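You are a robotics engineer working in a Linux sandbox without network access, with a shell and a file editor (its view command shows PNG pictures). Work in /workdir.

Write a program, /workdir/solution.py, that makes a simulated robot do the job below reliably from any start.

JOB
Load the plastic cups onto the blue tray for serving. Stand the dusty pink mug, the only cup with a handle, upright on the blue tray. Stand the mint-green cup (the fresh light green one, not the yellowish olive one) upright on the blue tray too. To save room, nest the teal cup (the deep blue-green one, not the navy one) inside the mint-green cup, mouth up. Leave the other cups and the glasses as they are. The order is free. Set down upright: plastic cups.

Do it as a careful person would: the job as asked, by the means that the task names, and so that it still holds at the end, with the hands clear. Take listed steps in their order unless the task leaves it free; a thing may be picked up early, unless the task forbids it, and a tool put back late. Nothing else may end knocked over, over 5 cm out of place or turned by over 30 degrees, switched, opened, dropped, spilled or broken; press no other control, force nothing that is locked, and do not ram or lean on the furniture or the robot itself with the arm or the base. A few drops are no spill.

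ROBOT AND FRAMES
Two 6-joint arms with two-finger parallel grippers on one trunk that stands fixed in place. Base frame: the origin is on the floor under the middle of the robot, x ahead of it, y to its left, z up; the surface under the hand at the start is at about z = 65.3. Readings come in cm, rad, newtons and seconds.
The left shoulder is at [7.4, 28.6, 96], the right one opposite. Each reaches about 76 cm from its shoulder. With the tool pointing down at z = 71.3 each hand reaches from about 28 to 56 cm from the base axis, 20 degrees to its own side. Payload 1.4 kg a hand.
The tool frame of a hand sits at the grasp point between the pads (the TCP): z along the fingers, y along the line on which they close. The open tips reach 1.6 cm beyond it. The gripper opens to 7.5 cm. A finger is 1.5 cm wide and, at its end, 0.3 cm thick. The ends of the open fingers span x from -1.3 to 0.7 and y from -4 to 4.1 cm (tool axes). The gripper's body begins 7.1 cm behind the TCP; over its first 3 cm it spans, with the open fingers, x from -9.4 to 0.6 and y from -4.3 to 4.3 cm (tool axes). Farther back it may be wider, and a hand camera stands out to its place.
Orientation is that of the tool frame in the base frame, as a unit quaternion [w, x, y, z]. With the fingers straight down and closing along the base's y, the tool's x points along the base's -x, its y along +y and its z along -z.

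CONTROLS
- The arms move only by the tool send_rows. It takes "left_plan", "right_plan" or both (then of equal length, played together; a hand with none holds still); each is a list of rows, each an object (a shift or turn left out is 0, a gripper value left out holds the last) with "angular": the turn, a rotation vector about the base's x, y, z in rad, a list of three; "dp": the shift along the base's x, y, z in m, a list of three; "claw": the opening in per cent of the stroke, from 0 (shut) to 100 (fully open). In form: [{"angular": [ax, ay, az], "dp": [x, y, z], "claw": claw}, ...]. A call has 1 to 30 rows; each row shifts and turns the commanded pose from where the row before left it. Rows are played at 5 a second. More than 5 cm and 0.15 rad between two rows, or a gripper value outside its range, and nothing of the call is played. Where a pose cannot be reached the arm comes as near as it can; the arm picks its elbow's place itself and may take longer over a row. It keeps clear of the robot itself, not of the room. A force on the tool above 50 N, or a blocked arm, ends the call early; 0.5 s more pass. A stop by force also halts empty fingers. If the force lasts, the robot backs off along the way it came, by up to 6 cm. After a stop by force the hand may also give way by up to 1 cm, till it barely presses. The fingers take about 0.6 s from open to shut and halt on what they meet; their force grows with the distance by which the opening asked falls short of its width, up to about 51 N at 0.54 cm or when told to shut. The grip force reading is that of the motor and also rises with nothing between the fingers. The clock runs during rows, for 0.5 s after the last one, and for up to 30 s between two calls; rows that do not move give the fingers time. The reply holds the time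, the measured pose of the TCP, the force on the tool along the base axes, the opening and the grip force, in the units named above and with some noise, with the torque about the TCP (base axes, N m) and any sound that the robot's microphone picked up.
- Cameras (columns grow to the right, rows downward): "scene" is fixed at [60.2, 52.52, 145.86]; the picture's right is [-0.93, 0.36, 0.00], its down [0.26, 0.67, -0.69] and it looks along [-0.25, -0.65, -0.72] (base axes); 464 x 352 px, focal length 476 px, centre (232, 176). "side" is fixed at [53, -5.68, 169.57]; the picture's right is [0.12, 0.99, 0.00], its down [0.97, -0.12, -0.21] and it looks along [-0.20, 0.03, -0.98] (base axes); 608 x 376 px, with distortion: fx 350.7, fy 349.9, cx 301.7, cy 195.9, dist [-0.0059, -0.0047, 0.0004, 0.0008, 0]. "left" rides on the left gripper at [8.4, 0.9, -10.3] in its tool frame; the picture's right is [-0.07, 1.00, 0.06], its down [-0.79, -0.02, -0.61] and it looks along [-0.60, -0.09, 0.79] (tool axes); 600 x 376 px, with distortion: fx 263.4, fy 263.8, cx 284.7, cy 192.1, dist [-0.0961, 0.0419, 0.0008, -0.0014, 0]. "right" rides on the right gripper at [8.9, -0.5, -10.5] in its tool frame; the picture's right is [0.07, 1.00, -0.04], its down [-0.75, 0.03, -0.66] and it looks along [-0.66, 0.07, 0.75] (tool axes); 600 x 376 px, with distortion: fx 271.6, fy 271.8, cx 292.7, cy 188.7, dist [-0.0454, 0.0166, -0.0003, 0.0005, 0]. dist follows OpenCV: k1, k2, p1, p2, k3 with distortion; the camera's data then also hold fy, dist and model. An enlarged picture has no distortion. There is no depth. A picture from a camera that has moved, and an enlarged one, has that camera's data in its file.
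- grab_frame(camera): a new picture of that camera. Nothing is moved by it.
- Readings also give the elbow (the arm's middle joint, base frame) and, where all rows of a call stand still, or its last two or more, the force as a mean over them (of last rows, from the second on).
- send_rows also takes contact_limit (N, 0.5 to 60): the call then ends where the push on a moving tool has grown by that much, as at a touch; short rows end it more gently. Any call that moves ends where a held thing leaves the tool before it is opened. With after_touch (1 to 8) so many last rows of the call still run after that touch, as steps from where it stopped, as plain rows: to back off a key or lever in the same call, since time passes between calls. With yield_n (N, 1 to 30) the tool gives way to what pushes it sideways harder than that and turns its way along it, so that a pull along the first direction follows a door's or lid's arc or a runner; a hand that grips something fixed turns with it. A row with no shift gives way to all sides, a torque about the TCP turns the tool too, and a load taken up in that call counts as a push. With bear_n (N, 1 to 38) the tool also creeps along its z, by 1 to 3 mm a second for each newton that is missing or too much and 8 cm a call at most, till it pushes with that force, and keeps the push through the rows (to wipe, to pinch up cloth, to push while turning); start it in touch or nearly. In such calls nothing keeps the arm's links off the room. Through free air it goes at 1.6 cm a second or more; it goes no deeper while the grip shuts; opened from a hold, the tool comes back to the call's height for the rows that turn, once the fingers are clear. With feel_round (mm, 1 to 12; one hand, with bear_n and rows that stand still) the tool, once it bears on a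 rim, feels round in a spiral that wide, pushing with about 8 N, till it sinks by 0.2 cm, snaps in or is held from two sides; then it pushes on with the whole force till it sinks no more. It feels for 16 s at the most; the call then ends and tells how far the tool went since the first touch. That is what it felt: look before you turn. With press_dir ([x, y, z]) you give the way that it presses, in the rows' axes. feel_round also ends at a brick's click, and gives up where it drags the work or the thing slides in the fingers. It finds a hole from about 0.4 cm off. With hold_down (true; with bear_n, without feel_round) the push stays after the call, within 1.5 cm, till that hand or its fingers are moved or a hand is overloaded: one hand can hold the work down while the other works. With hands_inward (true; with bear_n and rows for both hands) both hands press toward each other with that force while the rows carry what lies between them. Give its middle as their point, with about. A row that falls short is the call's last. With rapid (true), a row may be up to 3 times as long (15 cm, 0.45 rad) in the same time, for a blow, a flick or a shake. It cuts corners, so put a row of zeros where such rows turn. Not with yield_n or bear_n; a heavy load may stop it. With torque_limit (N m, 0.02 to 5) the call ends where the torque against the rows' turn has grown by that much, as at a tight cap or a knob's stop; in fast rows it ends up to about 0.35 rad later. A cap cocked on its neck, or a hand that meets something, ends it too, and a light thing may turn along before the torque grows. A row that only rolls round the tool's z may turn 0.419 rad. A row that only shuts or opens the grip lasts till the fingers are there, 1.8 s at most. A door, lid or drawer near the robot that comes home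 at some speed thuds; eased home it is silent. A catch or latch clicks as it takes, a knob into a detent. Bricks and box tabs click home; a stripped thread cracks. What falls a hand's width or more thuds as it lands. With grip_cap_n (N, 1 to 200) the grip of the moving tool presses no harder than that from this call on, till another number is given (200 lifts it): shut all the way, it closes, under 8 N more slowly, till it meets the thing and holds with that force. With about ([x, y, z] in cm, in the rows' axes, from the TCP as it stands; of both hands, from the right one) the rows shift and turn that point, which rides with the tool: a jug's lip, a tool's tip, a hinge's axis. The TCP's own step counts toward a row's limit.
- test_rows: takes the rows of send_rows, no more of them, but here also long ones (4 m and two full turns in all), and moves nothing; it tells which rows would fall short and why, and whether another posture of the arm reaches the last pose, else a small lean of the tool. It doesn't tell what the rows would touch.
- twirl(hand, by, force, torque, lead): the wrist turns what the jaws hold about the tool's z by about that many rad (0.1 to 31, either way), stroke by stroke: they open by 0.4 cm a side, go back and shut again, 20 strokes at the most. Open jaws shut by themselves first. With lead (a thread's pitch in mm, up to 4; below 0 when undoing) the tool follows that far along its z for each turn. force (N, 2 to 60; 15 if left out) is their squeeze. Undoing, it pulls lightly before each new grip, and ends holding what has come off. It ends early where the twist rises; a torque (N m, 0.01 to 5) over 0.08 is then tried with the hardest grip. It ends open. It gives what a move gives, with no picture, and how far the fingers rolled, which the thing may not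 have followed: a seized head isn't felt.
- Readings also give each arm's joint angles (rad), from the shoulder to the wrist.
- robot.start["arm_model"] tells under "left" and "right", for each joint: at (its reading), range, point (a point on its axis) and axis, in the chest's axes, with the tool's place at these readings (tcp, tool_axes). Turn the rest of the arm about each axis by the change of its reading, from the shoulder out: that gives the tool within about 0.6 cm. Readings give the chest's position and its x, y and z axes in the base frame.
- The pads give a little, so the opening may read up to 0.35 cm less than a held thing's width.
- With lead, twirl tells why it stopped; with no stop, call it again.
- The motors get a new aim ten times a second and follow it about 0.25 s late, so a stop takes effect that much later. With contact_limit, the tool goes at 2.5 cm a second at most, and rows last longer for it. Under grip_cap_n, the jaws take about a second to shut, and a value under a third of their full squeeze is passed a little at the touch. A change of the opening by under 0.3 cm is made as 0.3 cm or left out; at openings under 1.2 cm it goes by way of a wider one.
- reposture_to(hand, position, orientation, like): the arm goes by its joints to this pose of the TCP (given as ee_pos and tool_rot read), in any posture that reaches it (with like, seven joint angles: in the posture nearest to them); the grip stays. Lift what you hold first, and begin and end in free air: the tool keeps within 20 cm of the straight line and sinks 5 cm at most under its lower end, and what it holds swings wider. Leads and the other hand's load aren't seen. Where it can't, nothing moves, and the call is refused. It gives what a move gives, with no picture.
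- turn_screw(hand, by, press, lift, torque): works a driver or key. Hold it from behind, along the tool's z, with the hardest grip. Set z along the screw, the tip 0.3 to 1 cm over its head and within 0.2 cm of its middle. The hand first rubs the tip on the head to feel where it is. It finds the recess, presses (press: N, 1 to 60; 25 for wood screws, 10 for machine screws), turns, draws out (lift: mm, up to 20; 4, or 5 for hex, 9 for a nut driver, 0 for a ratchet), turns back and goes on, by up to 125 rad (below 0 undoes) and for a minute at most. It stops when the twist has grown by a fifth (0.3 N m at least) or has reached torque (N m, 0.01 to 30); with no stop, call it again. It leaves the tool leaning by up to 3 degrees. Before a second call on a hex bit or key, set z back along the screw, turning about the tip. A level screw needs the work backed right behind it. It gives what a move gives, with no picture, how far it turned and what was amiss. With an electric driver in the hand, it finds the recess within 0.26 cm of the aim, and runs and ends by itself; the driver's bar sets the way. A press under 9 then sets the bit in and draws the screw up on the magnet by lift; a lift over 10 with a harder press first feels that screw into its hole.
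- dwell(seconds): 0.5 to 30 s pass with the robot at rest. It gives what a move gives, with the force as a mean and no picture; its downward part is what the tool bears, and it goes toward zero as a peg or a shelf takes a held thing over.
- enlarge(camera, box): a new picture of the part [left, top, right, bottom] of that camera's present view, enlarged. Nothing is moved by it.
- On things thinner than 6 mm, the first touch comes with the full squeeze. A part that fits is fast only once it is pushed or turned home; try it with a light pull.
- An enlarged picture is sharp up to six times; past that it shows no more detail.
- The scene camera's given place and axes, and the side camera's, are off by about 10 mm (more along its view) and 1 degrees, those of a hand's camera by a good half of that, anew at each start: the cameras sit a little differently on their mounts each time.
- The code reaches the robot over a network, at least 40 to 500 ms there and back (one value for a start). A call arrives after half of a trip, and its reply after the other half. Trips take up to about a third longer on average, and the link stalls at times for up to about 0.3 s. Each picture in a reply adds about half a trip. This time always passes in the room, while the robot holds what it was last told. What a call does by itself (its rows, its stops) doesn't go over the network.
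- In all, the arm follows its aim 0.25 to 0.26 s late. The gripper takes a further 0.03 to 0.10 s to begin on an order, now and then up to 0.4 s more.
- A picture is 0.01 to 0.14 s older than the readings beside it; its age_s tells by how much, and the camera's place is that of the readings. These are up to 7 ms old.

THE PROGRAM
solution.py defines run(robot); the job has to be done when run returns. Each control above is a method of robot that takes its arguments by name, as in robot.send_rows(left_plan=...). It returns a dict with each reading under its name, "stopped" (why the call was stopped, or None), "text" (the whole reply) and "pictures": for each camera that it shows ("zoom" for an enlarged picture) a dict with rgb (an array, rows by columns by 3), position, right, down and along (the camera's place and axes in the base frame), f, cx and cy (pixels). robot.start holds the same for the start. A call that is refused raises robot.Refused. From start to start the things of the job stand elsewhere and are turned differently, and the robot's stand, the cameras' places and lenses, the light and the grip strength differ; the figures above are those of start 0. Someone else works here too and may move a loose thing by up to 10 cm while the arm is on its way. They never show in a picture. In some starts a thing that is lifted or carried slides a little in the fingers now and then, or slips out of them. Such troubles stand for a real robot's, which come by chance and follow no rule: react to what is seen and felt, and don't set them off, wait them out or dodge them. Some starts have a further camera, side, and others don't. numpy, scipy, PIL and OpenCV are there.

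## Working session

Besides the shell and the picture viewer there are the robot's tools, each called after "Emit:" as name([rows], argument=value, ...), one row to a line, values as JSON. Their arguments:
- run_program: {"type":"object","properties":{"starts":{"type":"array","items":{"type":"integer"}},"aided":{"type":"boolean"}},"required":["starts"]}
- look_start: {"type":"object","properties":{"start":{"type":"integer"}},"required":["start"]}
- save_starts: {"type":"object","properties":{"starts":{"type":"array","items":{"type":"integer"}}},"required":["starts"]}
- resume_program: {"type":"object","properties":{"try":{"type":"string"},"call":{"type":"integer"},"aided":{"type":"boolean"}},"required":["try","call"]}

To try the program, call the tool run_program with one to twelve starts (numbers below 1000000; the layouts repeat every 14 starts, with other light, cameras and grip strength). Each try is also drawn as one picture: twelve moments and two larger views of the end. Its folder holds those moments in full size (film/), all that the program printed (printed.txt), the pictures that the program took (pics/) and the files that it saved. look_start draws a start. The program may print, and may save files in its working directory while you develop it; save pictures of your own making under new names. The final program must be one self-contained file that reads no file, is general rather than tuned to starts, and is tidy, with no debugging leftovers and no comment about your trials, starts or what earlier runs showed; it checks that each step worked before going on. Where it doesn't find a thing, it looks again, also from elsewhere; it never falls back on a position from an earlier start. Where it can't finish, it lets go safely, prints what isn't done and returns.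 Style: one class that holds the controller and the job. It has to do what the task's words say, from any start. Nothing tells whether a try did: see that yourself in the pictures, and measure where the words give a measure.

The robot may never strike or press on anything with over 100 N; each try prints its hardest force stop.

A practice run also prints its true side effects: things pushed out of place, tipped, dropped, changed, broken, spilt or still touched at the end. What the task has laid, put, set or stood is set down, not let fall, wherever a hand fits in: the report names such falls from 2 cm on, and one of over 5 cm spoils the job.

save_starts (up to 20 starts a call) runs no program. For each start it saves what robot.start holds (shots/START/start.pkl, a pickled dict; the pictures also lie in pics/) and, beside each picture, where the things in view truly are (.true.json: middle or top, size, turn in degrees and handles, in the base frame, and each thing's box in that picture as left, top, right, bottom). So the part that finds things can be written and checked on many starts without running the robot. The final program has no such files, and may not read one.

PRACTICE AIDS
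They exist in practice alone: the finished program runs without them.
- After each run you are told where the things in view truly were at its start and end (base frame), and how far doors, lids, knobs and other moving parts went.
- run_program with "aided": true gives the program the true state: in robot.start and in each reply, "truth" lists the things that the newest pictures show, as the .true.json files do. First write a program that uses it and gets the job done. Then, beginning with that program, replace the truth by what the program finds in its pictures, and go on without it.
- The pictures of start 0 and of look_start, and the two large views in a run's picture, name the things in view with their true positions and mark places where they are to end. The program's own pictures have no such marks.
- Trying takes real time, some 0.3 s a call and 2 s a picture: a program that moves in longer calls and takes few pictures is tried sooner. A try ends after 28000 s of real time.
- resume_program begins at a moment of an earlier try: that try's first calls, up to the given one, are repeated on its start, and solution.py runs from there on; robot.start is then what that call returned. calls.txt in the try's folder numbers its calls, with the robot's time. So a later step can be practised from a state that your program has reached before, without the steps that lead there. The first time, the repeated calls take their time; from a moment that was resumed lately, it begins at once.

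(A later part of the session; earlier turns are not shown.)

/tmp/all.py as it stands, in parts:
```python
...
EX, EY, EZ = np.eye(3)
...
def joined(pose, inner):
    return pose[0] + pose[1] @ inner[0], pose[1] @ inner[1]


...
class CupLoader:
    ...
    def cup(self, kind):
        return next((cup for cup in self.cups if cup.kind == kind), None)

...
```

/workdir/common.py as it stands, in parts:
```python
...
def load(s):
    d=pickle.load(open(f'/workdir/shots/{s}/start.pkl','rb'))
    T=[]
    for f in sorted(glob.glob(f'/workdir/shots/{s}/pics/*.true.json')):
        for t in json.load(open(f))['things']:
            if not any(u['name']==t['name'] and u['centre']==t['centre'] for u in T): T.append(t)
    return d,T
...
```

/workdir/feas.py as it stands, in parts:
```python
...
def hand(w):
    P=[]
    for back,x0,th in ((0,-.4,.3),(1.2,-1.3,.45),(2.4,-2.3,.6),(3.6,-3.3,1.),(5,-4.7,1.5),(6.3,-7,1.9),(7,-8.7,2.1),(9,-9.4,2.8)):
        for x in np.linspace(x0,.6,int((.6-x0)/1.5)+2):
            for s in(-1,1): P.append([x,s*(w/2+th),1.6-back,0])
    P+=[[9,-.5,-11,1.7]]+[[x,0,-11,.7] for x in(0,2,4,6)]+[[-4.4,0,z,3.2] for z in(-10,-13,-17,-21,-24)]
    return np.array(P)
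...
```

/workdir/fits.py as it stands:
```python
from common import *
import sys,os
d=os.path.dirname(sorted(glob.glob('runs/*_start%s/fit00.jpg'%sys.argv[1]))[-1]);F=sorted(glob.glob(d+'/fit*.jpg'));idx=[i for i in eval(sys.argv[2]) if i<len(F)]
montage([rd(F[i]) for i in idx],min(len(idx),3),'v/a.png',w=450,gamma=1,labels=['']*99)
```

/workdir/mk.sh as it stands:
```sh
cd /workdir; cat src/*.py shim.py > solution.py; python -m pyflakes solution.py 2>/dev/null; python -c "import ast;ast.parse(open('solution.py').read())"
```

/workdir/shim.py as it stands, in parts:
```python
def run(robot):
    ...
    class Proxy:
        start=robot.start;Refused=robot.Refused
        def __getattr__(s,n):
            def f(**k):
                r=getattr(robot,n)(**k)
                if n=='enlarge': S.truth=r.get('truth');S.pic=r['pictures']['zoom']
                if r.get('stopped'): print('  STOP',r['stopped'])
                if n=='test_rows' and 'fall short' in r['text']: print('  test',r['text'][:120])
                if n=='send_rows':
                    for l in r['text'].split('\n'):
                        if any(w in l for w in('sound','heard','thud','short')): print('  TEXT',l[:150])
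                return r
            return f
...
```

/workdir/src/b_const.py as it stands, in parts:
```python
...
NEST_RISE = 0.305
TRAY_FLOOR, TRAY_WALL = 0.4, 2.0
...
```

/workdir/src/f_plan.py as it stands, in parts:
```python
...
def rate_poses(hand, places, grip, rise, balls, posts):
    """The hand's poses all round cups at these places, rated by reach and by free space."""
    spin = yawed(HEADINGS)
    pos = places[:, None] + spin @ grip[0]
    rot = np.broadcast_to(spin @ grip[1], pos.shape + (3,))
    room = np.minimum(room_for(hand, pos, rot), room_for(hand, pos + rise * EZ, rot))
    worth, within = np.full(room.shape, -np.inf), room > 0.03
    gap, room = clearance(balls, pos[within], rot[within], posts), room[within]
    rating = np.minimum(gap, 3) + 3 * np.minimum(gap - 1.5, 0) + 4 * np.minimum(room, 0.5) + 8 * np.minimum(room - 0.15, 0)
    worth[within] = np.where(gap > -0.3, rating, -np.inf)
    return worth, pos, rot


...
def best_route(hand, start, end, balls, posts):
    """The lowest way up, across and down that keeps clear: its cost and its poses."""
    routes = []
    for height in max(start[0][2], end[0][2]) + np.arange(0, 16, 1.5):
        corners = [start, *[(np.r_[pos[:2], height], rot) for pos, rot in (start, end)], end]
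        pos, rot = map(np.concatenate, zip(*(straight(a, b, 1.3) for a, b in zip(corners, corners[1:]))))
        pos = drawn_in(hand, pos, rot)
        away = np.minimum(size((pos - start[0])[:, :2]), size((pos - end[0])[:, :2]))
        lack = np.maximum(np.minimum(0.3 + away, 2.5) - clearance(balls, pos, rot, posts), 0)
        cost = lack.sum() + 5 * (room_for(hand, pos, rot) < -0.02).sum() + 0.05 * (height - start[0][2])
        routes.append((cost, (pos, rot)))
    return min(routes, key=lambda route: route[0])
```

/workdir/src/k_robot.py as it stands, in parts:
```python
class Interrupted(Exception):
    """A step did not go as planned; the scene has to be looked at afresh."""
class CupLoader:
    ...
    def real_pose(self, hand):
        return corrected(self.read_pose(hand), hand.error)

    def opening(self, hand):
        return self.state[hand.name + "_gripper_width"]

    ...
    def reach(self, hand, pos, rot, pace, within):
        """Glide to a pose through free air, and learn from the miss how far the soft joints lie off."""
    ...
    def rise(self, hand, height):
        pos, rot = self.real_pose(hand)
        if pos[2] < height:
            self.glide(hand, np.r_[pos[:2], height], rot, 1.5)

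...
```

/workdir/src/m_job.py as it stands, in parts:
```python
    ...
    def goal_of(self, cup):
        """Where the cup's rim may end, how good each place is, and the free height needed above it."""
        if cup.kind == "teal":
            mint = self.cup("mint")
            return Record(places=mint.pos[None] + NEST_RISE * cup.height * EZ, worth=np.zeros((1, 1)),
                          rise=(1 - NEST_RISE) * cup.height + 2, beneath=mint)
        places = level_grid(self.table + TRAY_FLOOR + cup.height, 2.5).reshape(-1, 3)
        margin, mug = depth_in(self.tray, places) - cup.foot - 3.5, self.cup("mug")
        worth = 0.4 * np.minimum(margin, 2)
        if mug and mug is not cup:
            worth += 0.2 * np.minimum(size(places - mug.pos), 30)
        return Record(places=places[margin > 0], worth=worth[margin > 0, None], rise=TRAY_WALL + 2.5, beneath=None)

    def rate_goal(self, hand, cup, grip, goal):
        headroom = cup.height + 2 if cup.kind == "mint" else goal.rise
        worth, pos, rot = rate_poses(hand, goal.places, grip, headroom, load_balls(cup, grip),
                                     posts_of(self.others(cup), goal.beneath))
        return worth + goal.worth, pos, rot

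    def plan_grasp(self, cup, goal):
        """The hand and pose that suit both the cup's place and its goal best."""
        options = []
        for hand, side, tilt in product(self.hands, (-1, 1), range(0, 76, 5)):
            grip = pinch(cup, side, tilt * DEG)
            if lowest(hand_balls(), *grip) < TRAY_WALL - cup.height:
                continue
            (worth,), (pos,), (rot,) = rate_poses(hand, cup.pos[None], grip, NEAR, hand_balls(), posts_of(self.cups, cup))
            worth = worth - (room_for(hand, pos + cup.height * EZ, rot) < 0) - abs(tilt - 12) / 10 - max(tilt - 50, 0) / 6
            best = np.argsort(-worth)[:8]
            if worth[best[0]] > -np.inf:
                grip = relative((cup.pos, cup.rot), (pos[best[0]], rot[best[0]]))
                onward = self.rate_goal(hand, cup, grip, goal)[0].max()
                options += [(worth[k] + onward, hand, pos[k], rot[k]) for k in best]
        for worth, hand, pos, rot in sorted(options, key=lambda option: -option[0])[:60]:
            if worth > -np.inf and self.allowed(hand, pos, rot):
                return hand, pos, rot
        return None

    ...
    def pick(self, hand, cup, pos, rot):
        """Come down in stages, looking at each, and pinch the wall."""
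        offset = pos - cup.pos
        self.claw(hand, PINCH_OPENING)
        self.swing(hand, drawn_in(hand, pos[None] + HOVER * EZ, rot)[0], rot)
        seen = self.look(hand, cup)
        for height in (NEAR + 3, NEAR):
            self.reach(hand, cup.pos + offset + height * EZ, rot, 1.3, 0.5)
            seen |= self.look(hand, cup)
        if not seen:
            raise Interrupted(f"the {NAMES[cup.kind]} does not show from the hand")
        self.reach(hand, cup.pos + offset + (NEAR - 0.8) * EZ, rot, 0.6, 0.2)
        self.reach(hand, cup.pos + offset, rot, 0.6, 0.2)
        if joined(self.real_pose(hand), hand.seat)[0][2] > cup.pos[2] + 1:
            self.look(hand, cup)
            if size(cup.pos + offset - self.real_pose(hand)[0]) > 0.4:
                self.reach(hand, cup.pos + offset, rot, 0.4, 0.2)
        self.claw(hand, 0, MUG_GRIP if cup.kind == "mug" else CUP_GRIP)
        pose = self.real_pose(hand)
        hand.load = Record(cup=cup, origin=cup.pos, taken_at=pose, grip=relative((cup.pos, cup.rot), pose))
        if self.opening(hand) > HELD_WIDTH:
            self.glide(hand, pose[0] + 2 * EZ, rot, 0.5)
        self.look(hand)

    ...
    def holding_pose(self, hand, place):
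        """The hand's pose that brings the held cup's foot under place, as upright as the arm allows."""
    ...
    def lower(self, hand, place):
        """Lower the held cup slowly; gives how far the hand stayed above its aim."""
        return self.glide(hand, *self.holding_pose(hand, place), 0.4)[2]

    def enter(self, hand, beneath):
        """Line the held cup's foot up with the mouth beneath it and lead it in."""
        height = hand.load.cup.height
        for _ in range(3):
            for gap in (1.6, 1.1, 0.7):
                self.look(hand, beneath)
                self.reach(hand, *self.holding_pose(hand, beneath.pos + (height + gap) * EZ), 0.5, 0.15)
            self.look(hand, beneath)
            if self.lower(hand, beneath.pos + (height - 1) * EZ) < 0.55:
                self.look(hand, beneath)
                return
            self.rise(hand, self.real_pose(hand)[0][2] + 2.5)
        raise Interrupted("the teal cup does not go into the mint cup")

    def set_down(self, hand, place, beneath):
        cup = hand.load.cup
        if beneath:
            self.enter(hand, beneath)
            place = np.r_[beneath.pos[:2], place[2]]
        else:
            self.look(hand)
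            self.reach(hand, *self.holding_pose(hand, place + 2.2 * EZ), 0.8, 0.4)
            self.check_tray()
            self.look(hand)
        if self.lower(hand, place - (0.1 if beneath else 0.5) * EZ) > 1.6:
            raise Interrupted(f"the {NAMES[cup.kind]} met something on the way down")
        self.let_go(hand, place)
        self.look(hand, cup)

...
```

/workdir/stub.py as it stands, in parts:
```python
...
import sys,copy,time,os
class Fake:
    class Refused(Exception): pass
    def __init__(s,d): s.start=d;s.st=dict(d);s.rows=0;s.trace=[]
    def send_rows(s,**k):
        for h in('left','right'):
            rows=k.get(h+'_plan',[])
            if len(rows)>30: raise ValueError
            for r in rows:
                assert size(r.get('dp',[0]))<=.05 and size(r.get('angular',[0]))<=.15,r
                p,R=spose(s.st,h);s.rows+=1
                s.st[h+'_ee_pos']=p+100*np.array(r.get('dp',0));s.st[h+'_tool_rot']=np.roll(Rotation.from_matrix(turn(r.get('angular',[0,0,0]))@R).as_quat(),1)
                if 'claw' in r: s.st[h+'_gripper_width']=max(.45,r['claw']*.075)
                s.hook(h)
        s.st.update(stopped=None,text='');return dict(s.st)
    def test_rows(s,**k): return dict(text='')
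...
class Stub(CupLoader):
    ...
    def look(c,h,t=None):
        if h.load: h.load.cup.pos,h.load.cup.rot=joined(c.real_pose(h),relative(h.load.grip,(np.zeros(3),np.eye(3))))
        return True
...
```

Emit:
run_program(starts=[140,141,143,144,145,148,151,153], aided=true)

```text
start 140: the program ran to its end; ended at 451 s after 169 calls; force stops 0; side effects: none; picture: runs/024_start140/film.png
truly, at the start (base frame, cm): mug middle [55.1, -18.7, 69.9], turned 94.0 degrees; tray middle [59.0, 2.5, 66.2], turned 84.0 degrees; mint plastic cup middle [28.6, -8.9, 69.7], turned -122.0 degrees; plastic cup middle [41.4, -10.2, 69.7], turned 132.0 degrees; slim glass middle [35.2, 5.4, 71.5], turned -17.0 degrees; floral glass middle [38.8, 12.6, 71.0], turned 24.0 degrees; plain highball glass middle [34.4, 20.3, 71.4], turned -26.0 degrees; faceted glass middle [36.7, -2.2, 70.7], turned 43.0 degrees; short glass middle [38.5, 26.4, 69.3], turned 99.0 degrees; plastic cup middle [38.9, -18.6, 69.7], turned -76.0 degrees; short glass middle [38.1, 33.9, 69.3], turned 115.0 degrees; navy plastic cup middle [46.0, -23.5, 69.7], turned -116.0 degrees; pale grey plastic cup middle [48.2, -15.0, 69.7], turned 84.0 degrees; short glass middle [40.9, 44.2, 69.3], turned 102.0 degrees; tray middle [61.4, 27.3, 66.2], turned 84.0 degrees; olive plastic cup middle [55.4, -32.6, 69.7], turned -38.0 degrees
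truly, at the end (base frame, cm): mug middle [53.3, 0.7, 70.3], turned 62.0 degrees; tray middle [59.0, 2.5, 66.2], turned 84.0 degrees; mint plastic cup middle [49.3, 7.3, 70.0], turned -80.0 degrees; plastic cup middle [49.3, 7.2, 72.7], turned 150.0 degrees; short glass middle [40.9, 44.2, 69.3], turned 102.0 degrees; short glass middle [38.1, 33.9, 69.3], turned 115.0 degrees; short glass middle [40.4, 54.5, 69.3], turned 99.0 degrees
['mint l hd-90 t10 gap3.3 room1.07', 'teal l hd-90 t10 gap3.1 room0.58', 'mug r hd6 t15 gap3.5 room0.70'] undone [] real 413s

start 141: the program ran to its end; ended at 409 s after 177 calls; force stops 0; side effects: none; picture: runs/024_start141/film.png
truly, at the start (base frame, cm): mug middle [59.3, -12.4, 72.5], turned 101.0 degrees; tray middle [61.6, 8.2, 68.6], turned 84.0 degrees; mint plastic cup middle [42.2, -6.7, 72.4], turned -118.0 degrees; plastic cup middle [27.8, -6.4, 72.4], turned 82.0 degrees; plastic cup middle [41.3, -15.2, 72.4], turned -72.0 degrees; slim glass middle [35.9, 9.5, 74.6], turned -33.0 degrees; floral glass middle [38.9, 17.2, 74.0], turned 28.0 degrees; navy plastic cup middle [49.0, -19.8, 72.4], turned -112.0 degrees; plain highball glass middle [33.8, 24.9, 74.5], turned -22.0 degrees; faceted glass middle [35.9, 1.8, 73.7], turned 45.0 degrees; pale grey plastic cup middle [50.8, -10.7, 72.4], turned 88.0 degrees; olive plastic cup middle [54.9, -26.4, 72.4], turned -71.0 degrees; short glass middle [37.6, 31.6, 72.1], turned 103.0 degrees; dark grey plastic cup middle [67.3, -18.1, 72.4], turned 99.0 degrees; short glass middle [41.0, 41.0, 72.1], turned 134.0 degrees
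truly, at the end (base frame, cm): mug middle [49.1, 4.9, 72.9], turned 125.0 degrees; tray middle [61.6, 8.2, 68.6], turned 84.0 degrees; mint plastic cup middle [52.0, 14.1, 72.8], turned -77.0 degrees; plastic cup middle [52.0, 14.1, 75.9], turned -166.0 degrees; short glass middle [37.6, 52.2, 72.1], turned 94.0 degrees; plain highball glass middle [33.8, 24.9, 74.5], turned -22.0 degrees; short glass middle [41.0, 41.0, 72.1], turned 134.0 degrees; short glass middle [37.6, 31.6, 72.1], turned 103.0 degrees; short glass middle [37.5, 61.0, 72.1], turned 103.0 degrees
['mint l hd-18 t10 gap3.2 room0.61', 'teal l hd-120 t15 gap3.4 room0.60', 'mug r hd-30 t15 gap3.0 room0.55'] undone [] real 376s

start 143: the program ran to its end; ended at 366 s after 163 calls; force stops 0; side effects: none; picture: runs/024_start143/film.png
truly, at the start (base frame, cm): mug middle [59.8, -3.2, 70.8], turned 99.0 degrees; tray middle [59.8, 17.8, 66.9], turned 93.0 degrees; mint plastic cup middle [29.1, 1.0, 70.5], turned -94.0 degrees; plastic cup middle [44.4, 1.8, 70.5], turned 166.0 degrees; slim glass middle [38.4, 16.8, 72.4], turned -16.0 degrees; floral glass middle [37.9, 24.5, 71.8], turned 34.0 degrees; faceted glass middle [37.6, 9.1, 71.5], turned 65.0 degrees; plain highball glass middle [32.3, 31.4, 72.2], turned -16.0 degrees; pale grey plastic cup middle [52.0, -1.4, 70.5], turned 94.0 degrees; plastic cup middle [43.3, -6.6, 70.5], turned -66.0 degrees; short glass middle [31.7, 39.8, 70.0], turned 97.0 degrees; short glass middle [35.8, 47.1, 70.0], turned 98.0 degrees; navy plastic cup middle [50.2, -16.7, 70.5], turned -73.0 degrees; olive plastic cup middle [57.7, -13.9, 70.5], turned -66.0 degrees; tray middle [58.0, 42.9, 66.9], turned 93.0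 degrees
truly, at the end (base frame, cm): mug middle [64.1, 14.7, 71.1], turned 140.0 degrees; tray middle [59.8, 17.8, 66.9], turned 93.0 degrees; mint plastic cup middle [51.6, 21.3, 70.9], turned -54.0 degrees; plastic cup middle [51.6, 21.3, 73.8], turned -177.0 degrees; short glass middle [31.7, 39.8, 70.0], turned 97.0 degrees; plain highball glass middle [32.3, 31.4, 72.2], turned -16.0 degrees; short glass middle [35.8, 47.1, 70.0], turned 98.0 degrees; short glass middle [34.6, 56.5, 70.0], turned 122.0 degrees; short glass middle [32.5, 66.6, 70.0], turned 109.0 degrees; floral glass middle [37.9, 24.5, 71.8], turned 34.0 degrees
['mint l hd-90 t10 gap3.8 room1.04', 'teal l hd-78 t10 gap3.4 room0.95', 'mug l hd-60 t40 gap2.2 room0.39'] undone [] real 341s

start 144: the program ran to its end; ended at 411 s after 166 calls; force stops 0; side effects: none; picture: runs/024_start144/film.png
truly, at the start (base frame, cm): mug middle [57.0, -2.6, 68.8], turned 6.0 degrees; tray middle [55.5, 14.7, 65.0], turned 90.0 degrees; mint plastic cup middle [39.5, 0.5, 68.6], turned -118.0 degrees; plastic cup middle [23.6, 2.3, 68.6], turned 113.0 degrees; slim glass middle [34.5, 14.9, 70.7], turned -20.0 degrees; floral glass middle [34.5, 22.4, 70.2], turned 30.0 degrees; faceted glass middle [34.8, 8.4, 69.8], turned 55.0 degrees; plain highball glass middle [29.4, 29.5, 70.6], turned -20.0 degrees; short glass middle [29.8, 37.2, 68.3], turned 122.0 degrees; plastic cup middle [37.9, -8.3, 68.6], turned -70.0 degrees; pale grey plastic cup middle [46.7, -3.7, 68.6], turned 90.0 degrees; short glass middle [35.1, 42.4, 68.3], turned 105.0 degrees; olive plastic cup middle [49.5, -20.5, 68.6], turned -121.0 degrees; navy plastic cup middle [45.4, -12.3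, 68.6], turned -110.0 degrees
truly, at the end (base frame, cm): mug middle [62.9, 13.2, 69.2], turned 15.0 degrees; tray middle [55.5, 14.7, 65.0], turned 90.0 degrees; mint plastic cup middle [48.2, 18.9, 68.9], turned -91.0 degrees; plastic cup middle [48.2, 18.9, 71.8], turned -175.0 degrees; plain highball glass middle [29.4, 29.5, 70.6], turned -20.0 degrees; short glass middle [29.8, 37.2, 68.3], turned 122.0 degrees; short glass middle [30.0, 51.2, 68.3], turned 67.0 degrees; short glass middle [35.1, 42.4, 68.3], turned 105.0 degrees; short glass middle [31.6, 63.9, 68.3], turned 105.0 degrees; floral glass middle [34.5, 22.4, 70.2], turned 30.0 degrees; dimpled glass middle [42.2, 57.1, 68.0], turned 105.0 degrees
['mint l hd-30 t10 gap3.2 room1.00', 'teal l hd-108 t10 gap3.1 room1.02', 'mug l hd18 t30 gap3.1 room0.53'] undone [] real 370s

start 145: the program ran to its end; ended at 421 s after 169 calls; force stops 0; side effects: none; picture: runs/024_start145/film.png
truly, at the start (base frame, cm): mug middle [62.0, -6.6, 70.2], turned 99.0 degrees; tray middle [64.2, 14.6, 66.4], turned 88.0 degrees; mint plastic cup middle [32.0, 3.3, 70.1], turned -104.0 degrees; plastic cup middle [47.6, 0.6, 70.1], turned -24.0 degrees; slim glass middle [39.4, 15.7, 72.1], turned 26.0 degrees; plain highball glass middle [33.6, 27.4, 72.0], turned -75.0 degrees; faceted glass middle [42.5, 9.0, 71.2], turned 47.0 degrees; floral glass middle [43.5, 23.0, 71.6], turned 29.0 degrees; plastic cup middle [46.0, -7.8, 70.1], turned -71.0 degrees; short glass middle [40.1, 33.8, 69.7], turned 115.0 degrees; navy plastic cup middle [51.1, -15.0, 70.1], turned -52.0 degrees; pale grey plastic cup middle [55.0, -3.5, 70.1], turned 89.0 degrees; short glass middle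 [40.3, 44.2, 69.7], turned 152.0 degrees; olive plastic cup middle [59.8, -20.5, 70.1], turned -92.0 degrees
truly, at the end (base frame, cm): mug middle [53.3, 10.3, 70.5], turned 160.0 degrees; tray middle [64.2, 14.6, 66.4], turned 88.0 degrees; mint plastic cup middle [56.7, 19.6, 70.5], turned -64.0 degrees; plastic cup middle [56.7, 19.6, 73.5], turned 3.0 degrees; plain highball glass middle [33.6, 27.4, 72.0], turned -75.0 degrees; short glass middle [38.1, 54.5, 69.7], turned 147.0 degrees; short glass middle [40.3, 44.2, 69.7], turned 152.0 degrees; short glass middle [40.1, 33.8, 69.7], turned 115.0 degrees
['mint l hd-108 t15 gap4.0 room0.90', 'teal l hd-90 t10 gap3.5 room0.90', 'mug r hd-42 t35 gap2.4 room0.52'] undone [] real 377s

start 148: the program ran to its end; ended at 593 s after 244 calls; force stops 0; side effects: none; picture: runs/024_start148/film.png
truly, at the start (base frame, cm): mug middle [54.5, -17.2, 69.0], turned 95.0 degrees; tray middle [56.5, 2.4, 65.4], turned 84.0 degrees; mint plastic cup middle [39.8, -10.7, 68.8], turned -121.0 degrees; plastic cup middle [27.7, -9.0, 68.8], turned 96.0 degrees; slim glass middle [35.7, 4.7, 70.8], turned -25.0 degrees; floral glass middle [36.3, 12.2, 70.3], turned 25.0 degrees; plastic cup middle [36.8, -18.7, 68.8], turned -75.0 degrees; plain highball glass middle [31.9, 19.7, 70.7], turned -25.0 degrees; navy plastic cup middle [43.9, -23.4, 68.8], turned -115.0 degrees; faceted glass middle [35.3, -1.8, 70.0], turned 50.0 degrees; pale grey plastic cup middle [46.0, -15.0, 68.8], turned 85.0 degrees; olive plastic cup middle [47.1, -31.7, 68.8], turned -105.0 degrees; short glass middle [35.8, 25.8, 68.5], turned 100.0 degrees; dark grey plastic cup middle [57.1, -27.6, 68.8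], turned 92.0 degrees; short glass middle [34.6, 33.1, 68.5], turned 72.0 degrees; tray middle [58.5, 27.0, 65.4], turned 85.0 degrees
truly, at the end (base frame, cm): mug middle [56.2, -0.3, 69.4], turned 83.0 degrees; tray middle [56.5, 2.4, 65.4], turned 84.0 degrees; mint plastic cup middle [51.1, 6.0, 69.2], turned -96.0 degrees; plastic cup middle [51.1, 6.0, 71.9], turned -128.0 degrees; short glass middle [33.8, 43.7, 68.5], turned 50.0 degrees; short glass middle [34.6, 33.1, 68.5], turned 72.0 degrees; short glass middle [37.4, 53.8, 68.5], turned 100.0 degrees; plain highball glass middle [31.9, 19.7, 70.7], turned -25.0 degrees; short glass middle [35.8, 25.8, 68.5], turned 100.0 degrees
['mint l hd-90 t10 gap3.1 room0.73', 'teal l hd-138 t10 gap4.4 room0.61', 't227 look: the mint cup is not where it was', 'teal l hd-144 t10 gap4.0 room0.61', 'mug r hd-42 t10 gap2.9 room1.09'] undone [] real 558s

start 151: the program ran to its end; ended at 432 s after 172 calls; force stops 0; side effects: none; picture: runs/024_start151/film.png
truly, at the start (base frame, cm): mug middle [27.2, -6.0, 72.1], turned -102.0 degrees; tray middle [62.3, 7.8, 67.9], turned 84.0 degrees; mint plastic cup middle [45.5, -5.7, 71.8], turned -115.0 degrees; plastic cup middle [59.4, -13.3, 71.8], turned 20.0 degrees; slim glass middle [38.1, 10.4, 73.7], turned -7.0 degrees; plastic cup middle [41.9, -13.8, 71.8], turned -75.0 degrees; navy plastic cup middle [43.9, -23.3, 71.8], turned -128.0 degrees; floral glass middle [41.6, 18.0, 73.1], turned 25.0 degrees; faceted glass middle [37.4, 0.4, 72.7], turned 37.0 degrees; plain highball glass middle [33.1, 30.2, 73.5], turned -68.0 degrees; pale grey plastic cup middle [51.4, -10.0, 71.8], turned 85.0 degrees; short glass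 middle [41.2, 32.0, 71.2], turned 100.0 degrees; olive plastic cup middle [59.5, -24.8, 71.8], turned -78.0 degrees; short glass middle [42.1, 39.9, 71.2], turned 88.0 degrees; dark grey plastic cup middle [68.6, -16.8, 71.8], turned 47.0 degrees
truly, at the end (base frame, cm): mug middle [61.7, 4.2, 72.4], turned -175.0 degrees; tray middle [62.3, 7.8, 67.9], turned 84.0 degrees; mint plastic cup middle [55.0, 11.4, 72.2], turned -104.0 degrees; plastic cup middle [55.0, 11.4, 75.2], turned 95.0 degrees; plain highball glass middle [33.1, 30.2, 73.5], turned -68.0 degrees; short glass middle [38.9, 51.0, 71.2], turned 83.0 degrees; short glass middle [42.1, 39.9, 71.2], turned 88.0 degrees; short glass middle [41.2, 32.0, 71.2], turned 100.0 degrees; short glass middle [43.1, 60.8, 71.2], turned 100.0 degrees
['mint l hd-18 t15 gap3.2 room0.73', 'teal r hd-54 t40 gap1.9 room0.70', 'mug r hd78 t45 gap2.7 room0.61'] undone [] real 393s

start 153: the program ran to its end; ended at 426 s after 171 calls; force stops 0; side effects: none; picture: runs/024_start153/film.png
truly, at the start (base frame, cm): mug middle [61.6, -10.2, 71.6], turned 101.0 degrees; tray middle [62.9, 10.7, 67.4], turned 89.0 degrees; mint plastic cup middle [30.1, -4.9, 71.2], turned -100.0 degrees; plastic cup middle [47.0, -4.8, 71.2], turned 47.0 degrees; plain highball glass middle [33.0, 23.3, 73.1], turned -58.0 degrees; slim glass middle [41.2, 11.1, 73.2], turned -20.0 degrees; faceted glass middle [36.2, 4.9, 72.3], turned 47.0 degrees; floral glass middle [41.2, 19.0, 72.7], turned 30.0 degrees; plastic cup middle [44.5, -13.0, 71.2], turned -70.0 degrees; navy plastic cup middle [51.8, -18.0, 71.2], turned -124.0 degrees; short glass middle [36.3, 33.7, 70.7], turned 114.0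 degrees; pale grey plastic cup middle [53.7, -8.3, 71.2], turned 90.0 degrees; olive plastic cup middle [57.7, -23.4, 71.2], turned -86.0 degrees; short glass middle [39.9, 40.7, 70.7], turned 102.0 degrees
truly, at the end (base frame, cm): mug middle [53.8, 8.3, 72.0], turned 150.0 degrees; tray middle [62.9, 10.7, 67.4], turned 89.0 degrees; mint plastic cup middle [51.8, 17.1, 71.6], turned -8.0 degrees; plastic cup middle [51.8, 17.1, 74.6], turned 101.0 degrees; short glass middle [35.5, 51.4, 70.7], turned 77.0 degrees; short glass middle [36.3, 33.7, 70.7], turned 114.0 degrees; short glass middle [39.9, 40.7, 70.7], turned 102.0 degrees; plain highball glass middle [33.0, 23.3, 73.1], turned -58.0 degrees; short glass middle [38.5, 62.2, 70.7], turned 105.0 degrees
['mint l hd-108 t10 gap4.4 room0.68', 'teal l hd-90 t10 gap3.1 room0.60', 'mug r hd-30 t35 gap2.5 room0.77'] undone [] real 391s
```

```bash
cd /workdir && grep -B26 -A12 "Looking again" runs/024_start148/out.txt | sed -E 's/ F \[.*//' | cut -c1-210; for f in runs/02[34]*/out.txt; do echo -n "${f:9:8} "; grep NEST $f | sed -n 4p; done
```

```text
    glide [ 29.6 -10.5  80. ] miss [0.04, -0.05, -0.07]
    fit look 373 0.82 [ 1.1 -0.5  0.5] [-0.1, 0.01, -0.1]
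    fit look 175 0.84 [ 0. -0.  0.] [0.11, 0.0, 0.14]
  LOOK 11 t194 l [ 29.7 -10.6  79.9] w 3.04 err [ 0.5 -4.9 -6.5] [ 0.2 -0.7 -0.1]  mint [51.0, 6.2, 69.2] t0
    glide [ 29.7 -10.5  77. ] miss [0.1, -0.03, 0.11]
    fit look 354 0.83 [-0.4  0.1  0.8] [-0.09, 0.08, -0.19]
    fit look 160 0.83 [-0.  0. -0.] [0.02, 0.0, 0.04]
  LOOK 12 t198 l [ 29.9 -10.6  77.2] w 3.04 err [ 0.8 -5.  -7.3] [ 0.3 -0.8  0.1]  mint [51.0, 6.2, 69.2] t0
    glide [ 29.7 -10.5  76.2] miss [0.17, 0.02, 0.05]
    glide [ 29.7 -10.5  73. ] miss [-0.01, 0.14, 0.03]
    fit look 308 0.78 [ 0.6 -0.1 -1. ] [-0.02, -0.06, -0.13]
    fit look 146 0.78 [-0.  0. -0.] [-0.09, -0.08, 0.05]
  LOOK 13 t204 l [ 29.7 -10.3  73.1] w 3.04 err [ 0.2 -4.9 -6.3] [ 0.3 -0.7  0.2]  mint [51.0, 6.2, 69.2] t0
    claw 0 0.53 [ 29.5 -10.2  72.8]
    glide [ 29.5 -10.2  74.8] miss [-0.07, 0.22, -0.69]
    fit see_load 115 0.84 [1.3 1.2 1.2] [-0.09, 0.47, 0.09]
    fit see_load 120 0.84 [ 0.3 -0.1 -0.4] [-0.04, -0.04, -0.02]
    fit look 166 0.86 [-0.4 -1.2  0.2] [-0.18, 0.01, -0.12]
  LOOK 14 t210 l [ 29.7 -10.   74.2] w 0.53 err [ 0.5 -3.6 -6.6] [ 0.5 -0.8  0.3] tilt 3 depth -0.8 mint [51.0, 6.2, 69.2] t0 | plas [27.6, -8.3, 70.3] t4
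  carry to [49.9  6.6 76.6]
    fit see_load 121 0.83 [ 1.8  6.2 -5.1] [-0.29, 0.02, -1.14]
    fit see_load 134 0.84 [-0.4  0.2  0.8] [-0.0, 0.02, -0.06]
    fit look 273 0.56 [-2.8 -2.1  0.4] [0.45, -0.16, 0.63]
    fit look 40 0.10 [-0.  0. -0.] [-0.02, -0.4, 0.1]
  NEST true [-2.5  1.3  9.2] est-true [1.51, -1.14, 0.01] hd -13 side -1.0
  LOOK 15 t227 l [49.5  9.7 83.1] w 0.32 err [ 3.2 -1.4 -7.1] [-0.  -0.6 -0.3] tilt 7 depth 0.4 mint [51.0, 6.2, 69.2] t0 | plas [48.5, 7.5, 78.4] t11
Looking again: the mint cup is not where it was
    fit see_load 134 0.85 [-2.7  0.2  6.3] [0.15, 0.38, -0.14]
    fit see_load 135 0.86 [ 0.  -0.2  0.8] [0.02, 0.02, 0.01]
    fit look 180 0.86 [ 2.   2.3 -0.4] [-0.49, 0.2, -0.78]
  LOOK 16 t244 l [ 30.1 -10.4  77.6] w 0.29 err [ 1.4 -3.8 -6.6] [ 0.5 -0.7  0.5] tilt 5 depth 0.6 mint [51.0, 6.2, 69.2] t0 | plas [28.7, -8.3, 71.8] t6
    glide [ 29.6 -11.   73.6] miss [0.38, -0.45, 0.87]
    claw 2.2 2.19 [ 29.7 -11.   73.6]
    glide [ 29.7 -11.   77.6] miss [-0.06, -0.12, -0.09]
    glide [ 29.7 -11.2  86.6] miss [0.19, -0.14, 0.02]
    claw 0 0.0 [ 19.  -44.9 103.9]
    claw 0 0.0 [ 19.1  44.9 104.3]
SURVEY t334 table 64.72091220221935 [('mug', array([ 54.1, -18.1,  73.7])), ('teal', array([27.4, -9.1, 73.3])), ('mint', array([50.6,  6.8, 73.1]))] 18 (array([55.7,  2.8, 66.7]), array([11. , 16.6])) ['teal',
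PLAN teal l hd-144 t10 gap4.0 room0.61
start35/   NEST true [-0.1 -0.3 10.3] est-true [-0.01, 0.29, -0.29] hd 101 side -1.0
start44/   NEST true [-0.2  0.1 11.3] est-true [0.17, -0.03, -0.37] hd -53 side 1.0
start140   NEST true [-0.3  0.2  9.8] est-true [0.22, -0.25, -0.32] hd -74 side 1.0
start141   NEST true [-0.3  0.1 10.7] est-true [0.28, -0.12, -0.43] hd -6 side -1.0
start143   NEST true [-0.4  0.3 10.2] est-true [0.31, -0.32, -0.17] hd -50 side 1.0
start144   NEST true [-0.1  0.2 10.2] est-true [0.11, -0.16, -0.42] hd -37 side -1.0
start145   NEST true [-0.2  0.2 10.1] est-true [0.19, -0.2, -0.38] hd -66 side 1.0
start148   NEST true [0.  0.1 9.9] est-true [0.04, -0.01, -0.14] hd -0 side -1.0
start151   NEST true [-0.2 -0.5 10.6] est-true [0.28, 0.44, -0.37] hd 19 side 1.0
start153   NEST true [-0.1  0.1 10.3] est-true [0.07, -0.08, -0.21] hd -39 side 1.0
```

```bash
cd /workdir && python fits.py 148 "[14,15,16]"; for f in runs/02[34]*/out.txt; do echo -n "${f:9:8} "; grep -E "PLAN|tilt [0-9]+ depth" $f | sed -E 's/.*(t[0-9]+) [lr] \[.*\] w ([0-9.]+) err.*tilt ([0-9]+) depth ([-0-9.]+).*/\2,\4/; s/PLAN (....).*/|\1/' | uniq | tr '\n' ' '; echo; done
```

```text
start35/ |mint 0.49,-0.4 0.49,-0.3 0.46,-0.3 |teal 0.49,-0.9 0.46,-0.7 0.46,-0.8 0.46,-0.7 0.46,-0.8 |mug  0.46,-0.6 0.43,-0.5 
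start44/ |mint 0.5,-0.8 0.5,-0.5 |teal 0.53,-0.6 0.53,-0.7 |mug  0.99,-0.8 0.99,-0.9 
start140 |mint 0.55,-0.8 0.52,-1.0 0.52,-0.9 |teal 0.52,-0.5 0.49,-0.6 0.49,-0.5 0.49,-0.6 |mug  0.47,-0.5 0.44,-0.2 
start141 |mint 0.48,-0.7 0.48,-0.3 0.48,-0.4 |teal 0.49,-0.6 0.48,-0.5 0.47,-0.5 0.47,-0.6 0.47,-0.5 0.47,-0.6 |mug  0.42,-0.8 
start143 |mint 0.51,-0.4 0.49,-0.5 |teal 0.51,-0.6 0.51,-0.7 0.51,-0.6 0.51,-0.7 |mug  0.46,-0.6 0.46,-0.9 0.46,-0.8 
start144 |mint 0.46,-0.3 0.46,-0.2 0.46,-0.3 |teal 0.49,-0.5 0.49,-0.6 0.49,-0.5 0.49,-0.6 |mug  0.42,-0.6 0.42,-0.5 
start145 |mint 0.44,-0.3 0.44,-0.2 |teal 0.48,-1.0 0.48,-0.6 |mug  0.46,-0.8 0.46,-0.7 0.46,-0.8 
start148 |mint 0.48,-0.5 0.44,-0.3 |teal 0.53,-0.8 0.32,0.4 0.29,0.6 |teal 0.51,-0.6 0.51,-0.5 0.51,-0.6 0.51,-0.5 0.51,-0.6 |mug  0.49,-0.7 
start151 |mint 0.48,-0.8 0.42,-0.5 0.42,-0.6 |teal 0.6,-0.5 0.6,-0.8 0.57,-0.8 |mug  0.6,-0.9 0.6,-1.0 
start153 |mint 0.53,-0.8 0.53,-0.9 |teal 0.53,-0.7 0.53,-0.6 0.5,-0.7 |mug  0.43,-0.6 0.4,-0.6 
```

View /workdir/v/a.png

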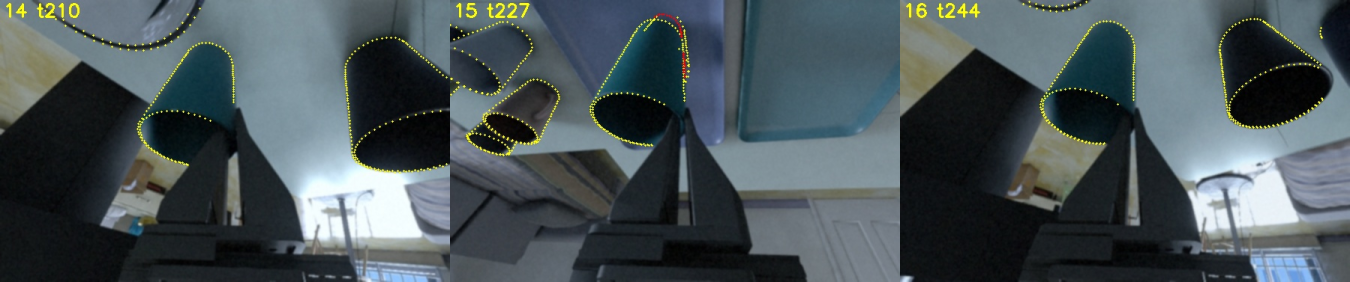

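```bash
cd /workdir && python - <<'E'
p='src/m_job.py';s=open(p).read()
old=s[s.index("    def enter("):s.index("    def set_down(")]
new='''    def see_mouth(self, hand, beneath):
        """Where the mouth under the held cup is; beside a dark cup a light one looks larger, and so nearer."""
        self.look(hand, beneath)
        return beneath.pos + GLARE * (beneath.pos - self.camera_place(hand))

    def enter(self, hand, beneath):
        """Line the held cup's foot up with the mouth beneath it and lead it in; gives where that mouth is."""
        height = hand.load.cup.height
        for _ in range(3):
            self.look(hand)
            self.reach(hand, *self.holding_pose(hand, beneath.pos + (height + 2.5) * EZ), 0.8, 0.5)
            for gap in (1.5, 1.0, 0.7):
                place = self.see_mouth(hand, beneath) + (height + gap) * EZ
                self.reach(hand, *self.holding_pose(hand, place), 0.5, 0.15)
            if self.lower(hand, self.see_mouth(hand, beneath) + (height - 1) * EZ) < 0.6:
                return self.see_mouth(hand, beneath)
            self.rise(hand, self.real_pose(hand)[0][2] + 2)
        raise Interrupted("the teal cup does not go into the mint cup")

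'''
s=s.replace(old,new)
s=s.replace('''            self.enter(hand, beneath)
            place = np.r_[beneath.pos[:2], place[2]]
''','''            place = np.r_[self.enter(hand, beneath)[:2], place[2]]
''')
s=s.replace("if joined(self.real_pose(hand), hand.seat)[0][2] > cup.pos[2] + 1:","if self.camera_place(hand)[2] > cup.pos[2] + 1:")
s=s.replace("rise=(1 - NEST_RISE) * cup.height + 2,","rise=(1 - NEST_RISE) * cup.height + 3,").replace("headroom = cup.height + 2 if","headroom = cup.height + 3 if")
s=s.replace("rise=TRAY_WALL + 2.5","rise=TRAY_WALL + 3")
s=s.replace("place - (0.1 if beneath else 0.5) * EZ","place - 0.5 * EZ")
open(p,'w').write(s)
p='src/k_robot.py';s=open(p).read()
s=s.replace("    def opening(self, hand):","    def camera_place(self, hand):\n        return joined(self.real_pose(hand), hand.seat)[0]\n\n    def opening(self, hand):")
open(p,'w').write(s)
p='src/f_plan.py';s=open(p).read()
s=s.replace("np.minimum(0.3 + away, 2.5)","np.minimum(0.3 + away, 3)");open(p,'w').write(s)
open('src/b_const.py','a').write("GLARE = 0.017\n")
E
export OMP_NUM_THREADS=1; python stub.py "[2,6,12]" | grep -v "^The mug"; python - <<'E'
import pickle,glob
for f in sorted(glob.glob('/workdir/runs/0[12]*/surveys.pkl')): print(f[14:26],[len(s[0]) for s in pickle.load(open(f,'rb'))],end='; ')
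E
for f in runs/024*/out.txt; do grep -A1 "  LOOK.*tilt" $f | grep -B1 -A0 glide >/dev/null; grep -B1 "claw 2.2" $f | grep glide | sed -E 's/.*miss \[.*, (.*)\] F.*/\1/' | tr '\n' ' '; echo -n '| '; done; sh mk.sh
```

```text
2 ['mint l hd-0 t15 g3.0 r0.80', 'teal l hd-90 t15 g4.0 r0.65', 'mug r hd36 t64 g1.3 r0.19'] gap 1.2 top 15 apart 14.1  5s
6 ['mint l hd-72 t15 g2.9 r0.83', 'teal l hd-108 t15 g3.9 r0.75', 'mug l hd-60 t50 g3.4 r0.72'] gap -0.1 top 18 apart 20.6 ('teal', ['travel', 'glide', 'pick', 'do_step', 'run'], [23.0, -1.0, 84.0]) 8s
Looking again: the teal cup does not go into the mint cup
12 ['mint l hd-78 t15 g2.8 r0.75', 'teal l hd-18 t15 g3.0 r0.66', 'teal l hd-18 t15 g3.0 r0.66', 'mug r hd-54 t20 g3.2 r0.63'] gap 1.2 top 20 apart 10.3  8s
013_start29/ [10, 10, 10, 10]; 014_start34/ [10, 10, 10]; 014_start35/ [10, 10, 10, 10, 10, 10, 10, 10]; 014_start37/ [10, 10]; 014_start38/ [10, 10, 10]; 014_start40/ [10, 10, 10]; 014_start44/ [10]; 022_start35/ [10]; 022_start37/ [10, 10]; 022_start44/ [10]; 023_start35/ [10, 10]; 023_start44/ [10, 10, 10]; 024_start140 [10, 10]; 024_start141 [10, 10]; 024_start143 [10, 10]; 024_start144 [10, 10]; 024_start145 [10, 10]; 024_start148 [10, 10, 10]; 024_start151 [10, 10]; 024_start153 [10, 10]; 0.1 0.09 0.65 | 0.59 0.03 0.46 | 0.56 0.06 1.03 | 0.17 0.05 0.71 | 0.63 0.29 0.43 | 0.38 0.87 0.03 0.25 | 0.45 -0.09 0.57 | 1.0 0.43 0.59 | 
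```

```bash
cd /workdir && sed -i 's|max(tilt - 50, 0) / 6|max(tilt - 50, 0) / 10|' src/m_job.py && sed -i 's|8 \* np.minimum(room - 0.15, 0)|12 * np.minimum(room - 0.3, 0)|' src/f_plan.py && sed -i 's/^class Fake:/FRICTION_LEAD[:]=0\nclass Fake:/' stub.py && python - <<'E'
s=open('shim.py').read()
s=s.replace("        start=robot.start;Refused","        start=dict(robot.start,pictures={k:v for k,v in robot.start['pictures'].items() if k!='side' or not NOSIDE});Refused")
s="\nNOSIDE=True"+s
open('shim.py','w').write(s)
from common import *
import os
print([s for s in os.listdir('shots') if 'side' not in load(s)[0]['pictures']])
E
export OMP_NUM_THREADS=1; python stub.py "range(14)" | grep -v "^The mug" | cut -c1-150; sh mk.sh
```

```text
[]
0 ['mint l hd-90 t10 g3.5 r1.06', 'teal l hd-90 t10 g3.3 r0.57', 'mug r hd-6 t30 g3.2 r1.22'] gap 1.9 top 14 apart 10.6  6s
1 ['mint l hd-18 t10 g3.5 r0.65', 'teal l hd-108 t10 g3.5 r0.64', 'mug r hd-30 t15 g3.0 r0.54'] gap 1.5 top 15 apart 10.3  5s
2 ['mint l hd-0 t15 g3.0 r0.80', 'teal l hd-90 t15 g4.0 r0.65', 'mug r hd36 t69 g1.1 r0.38'] gap 1.1 top 14 apart 14.6  5s
3 ['mint l hd-90 t10 g3.8 r0.99', 'teal l hd-78 t10 g3.4 r0.98', 'mug l hd-60 t40 g1.9 r0.49'] gap 1.6 top 15 apart 18.2  6s
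4 ['mint l hd-30 t10 g3.3 r1.02', 'teal l hd-96 t10 g3.3 r1.10', 'mug l hd12 t25 g3.2 r0.50'] gap 1.8 top 16 apart 15.8  8s
5 ['mint l hd-108 t10 g4.8 r0.92', 'teal l hd-90 t10 g3.4 r0.89', 'mug l hd-66 t50 g1.5 r0.35'] gap 1.5 top 17 apart 14.6  4s
6 ['mint l hd-72 t15 g2.9 r0.83', 'teal l hd-108 t15 g3.9 r0.75', 'mug l hd-60 t50 g3.4 r0.72'] gap -0.1 top 17 apart 20.6 ('teal', ['travel', 'glide'
7 ['mint l hd-90 t10 g3.0 r0.98', 'teal r hd-48 t40 g2.7 r0.56', 'mug r hd66 t10 g3.0 r1.03'] gap 1.8 top 16 apart 10.6  9s
8 ['mint l hd-84 t10 g3.0 r0.58', 'teal l hd-114 t10 g3.1 r0.63', 'mug r hd-42 t10 g2.9 r0.97'] gap 1.3 top 15 apart 9.0  7s
9 ['mint l hd-84 t10 g3.1 r0.91', 'teal l hd-144 t10 g3.7 r0.53', 'mug l hd-18 t45 g2.9 r0.54'] gap 0.6 top 15 apart 15.0 ('mint', ['travel', 'glide',
10 ['mint l hd-90 t15 g4.2 r0.93', 'teal l hd6 t15 g3.0 r0.59', 'mug r hd-36 t55 g1.2 r0.34'] gap 1.2 top 14 apart 10.6  4s
11 ['mint l hd-6 t15 g3.5 r0.73', 'teal r hd-30 t50 g1.5 r0.52', 'mug r hd78 t45 g2.6 r0.63'] gap 0.4 top 16 apart 10.6 ('mint', ['travel', 'glide', '
12 ['mint l hd-78 t15 g2.8 r0.75', 'teal l hd-18 t15 g3.0 r0.66', 'mug r hd-54 t20 g3.2 r0.63'] gap 1.2 top 19 apart 10.3  7s
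13 ['mint l hd-108 t10 g4.6 r0.65', 'teal l hd-108 t10 g3.6 r0.71', 'mug r hd-24 t25 g2.9 r0.57'] gap 0.6 top 17 apart 10.0 ('teal', ['travel', 'glide
```

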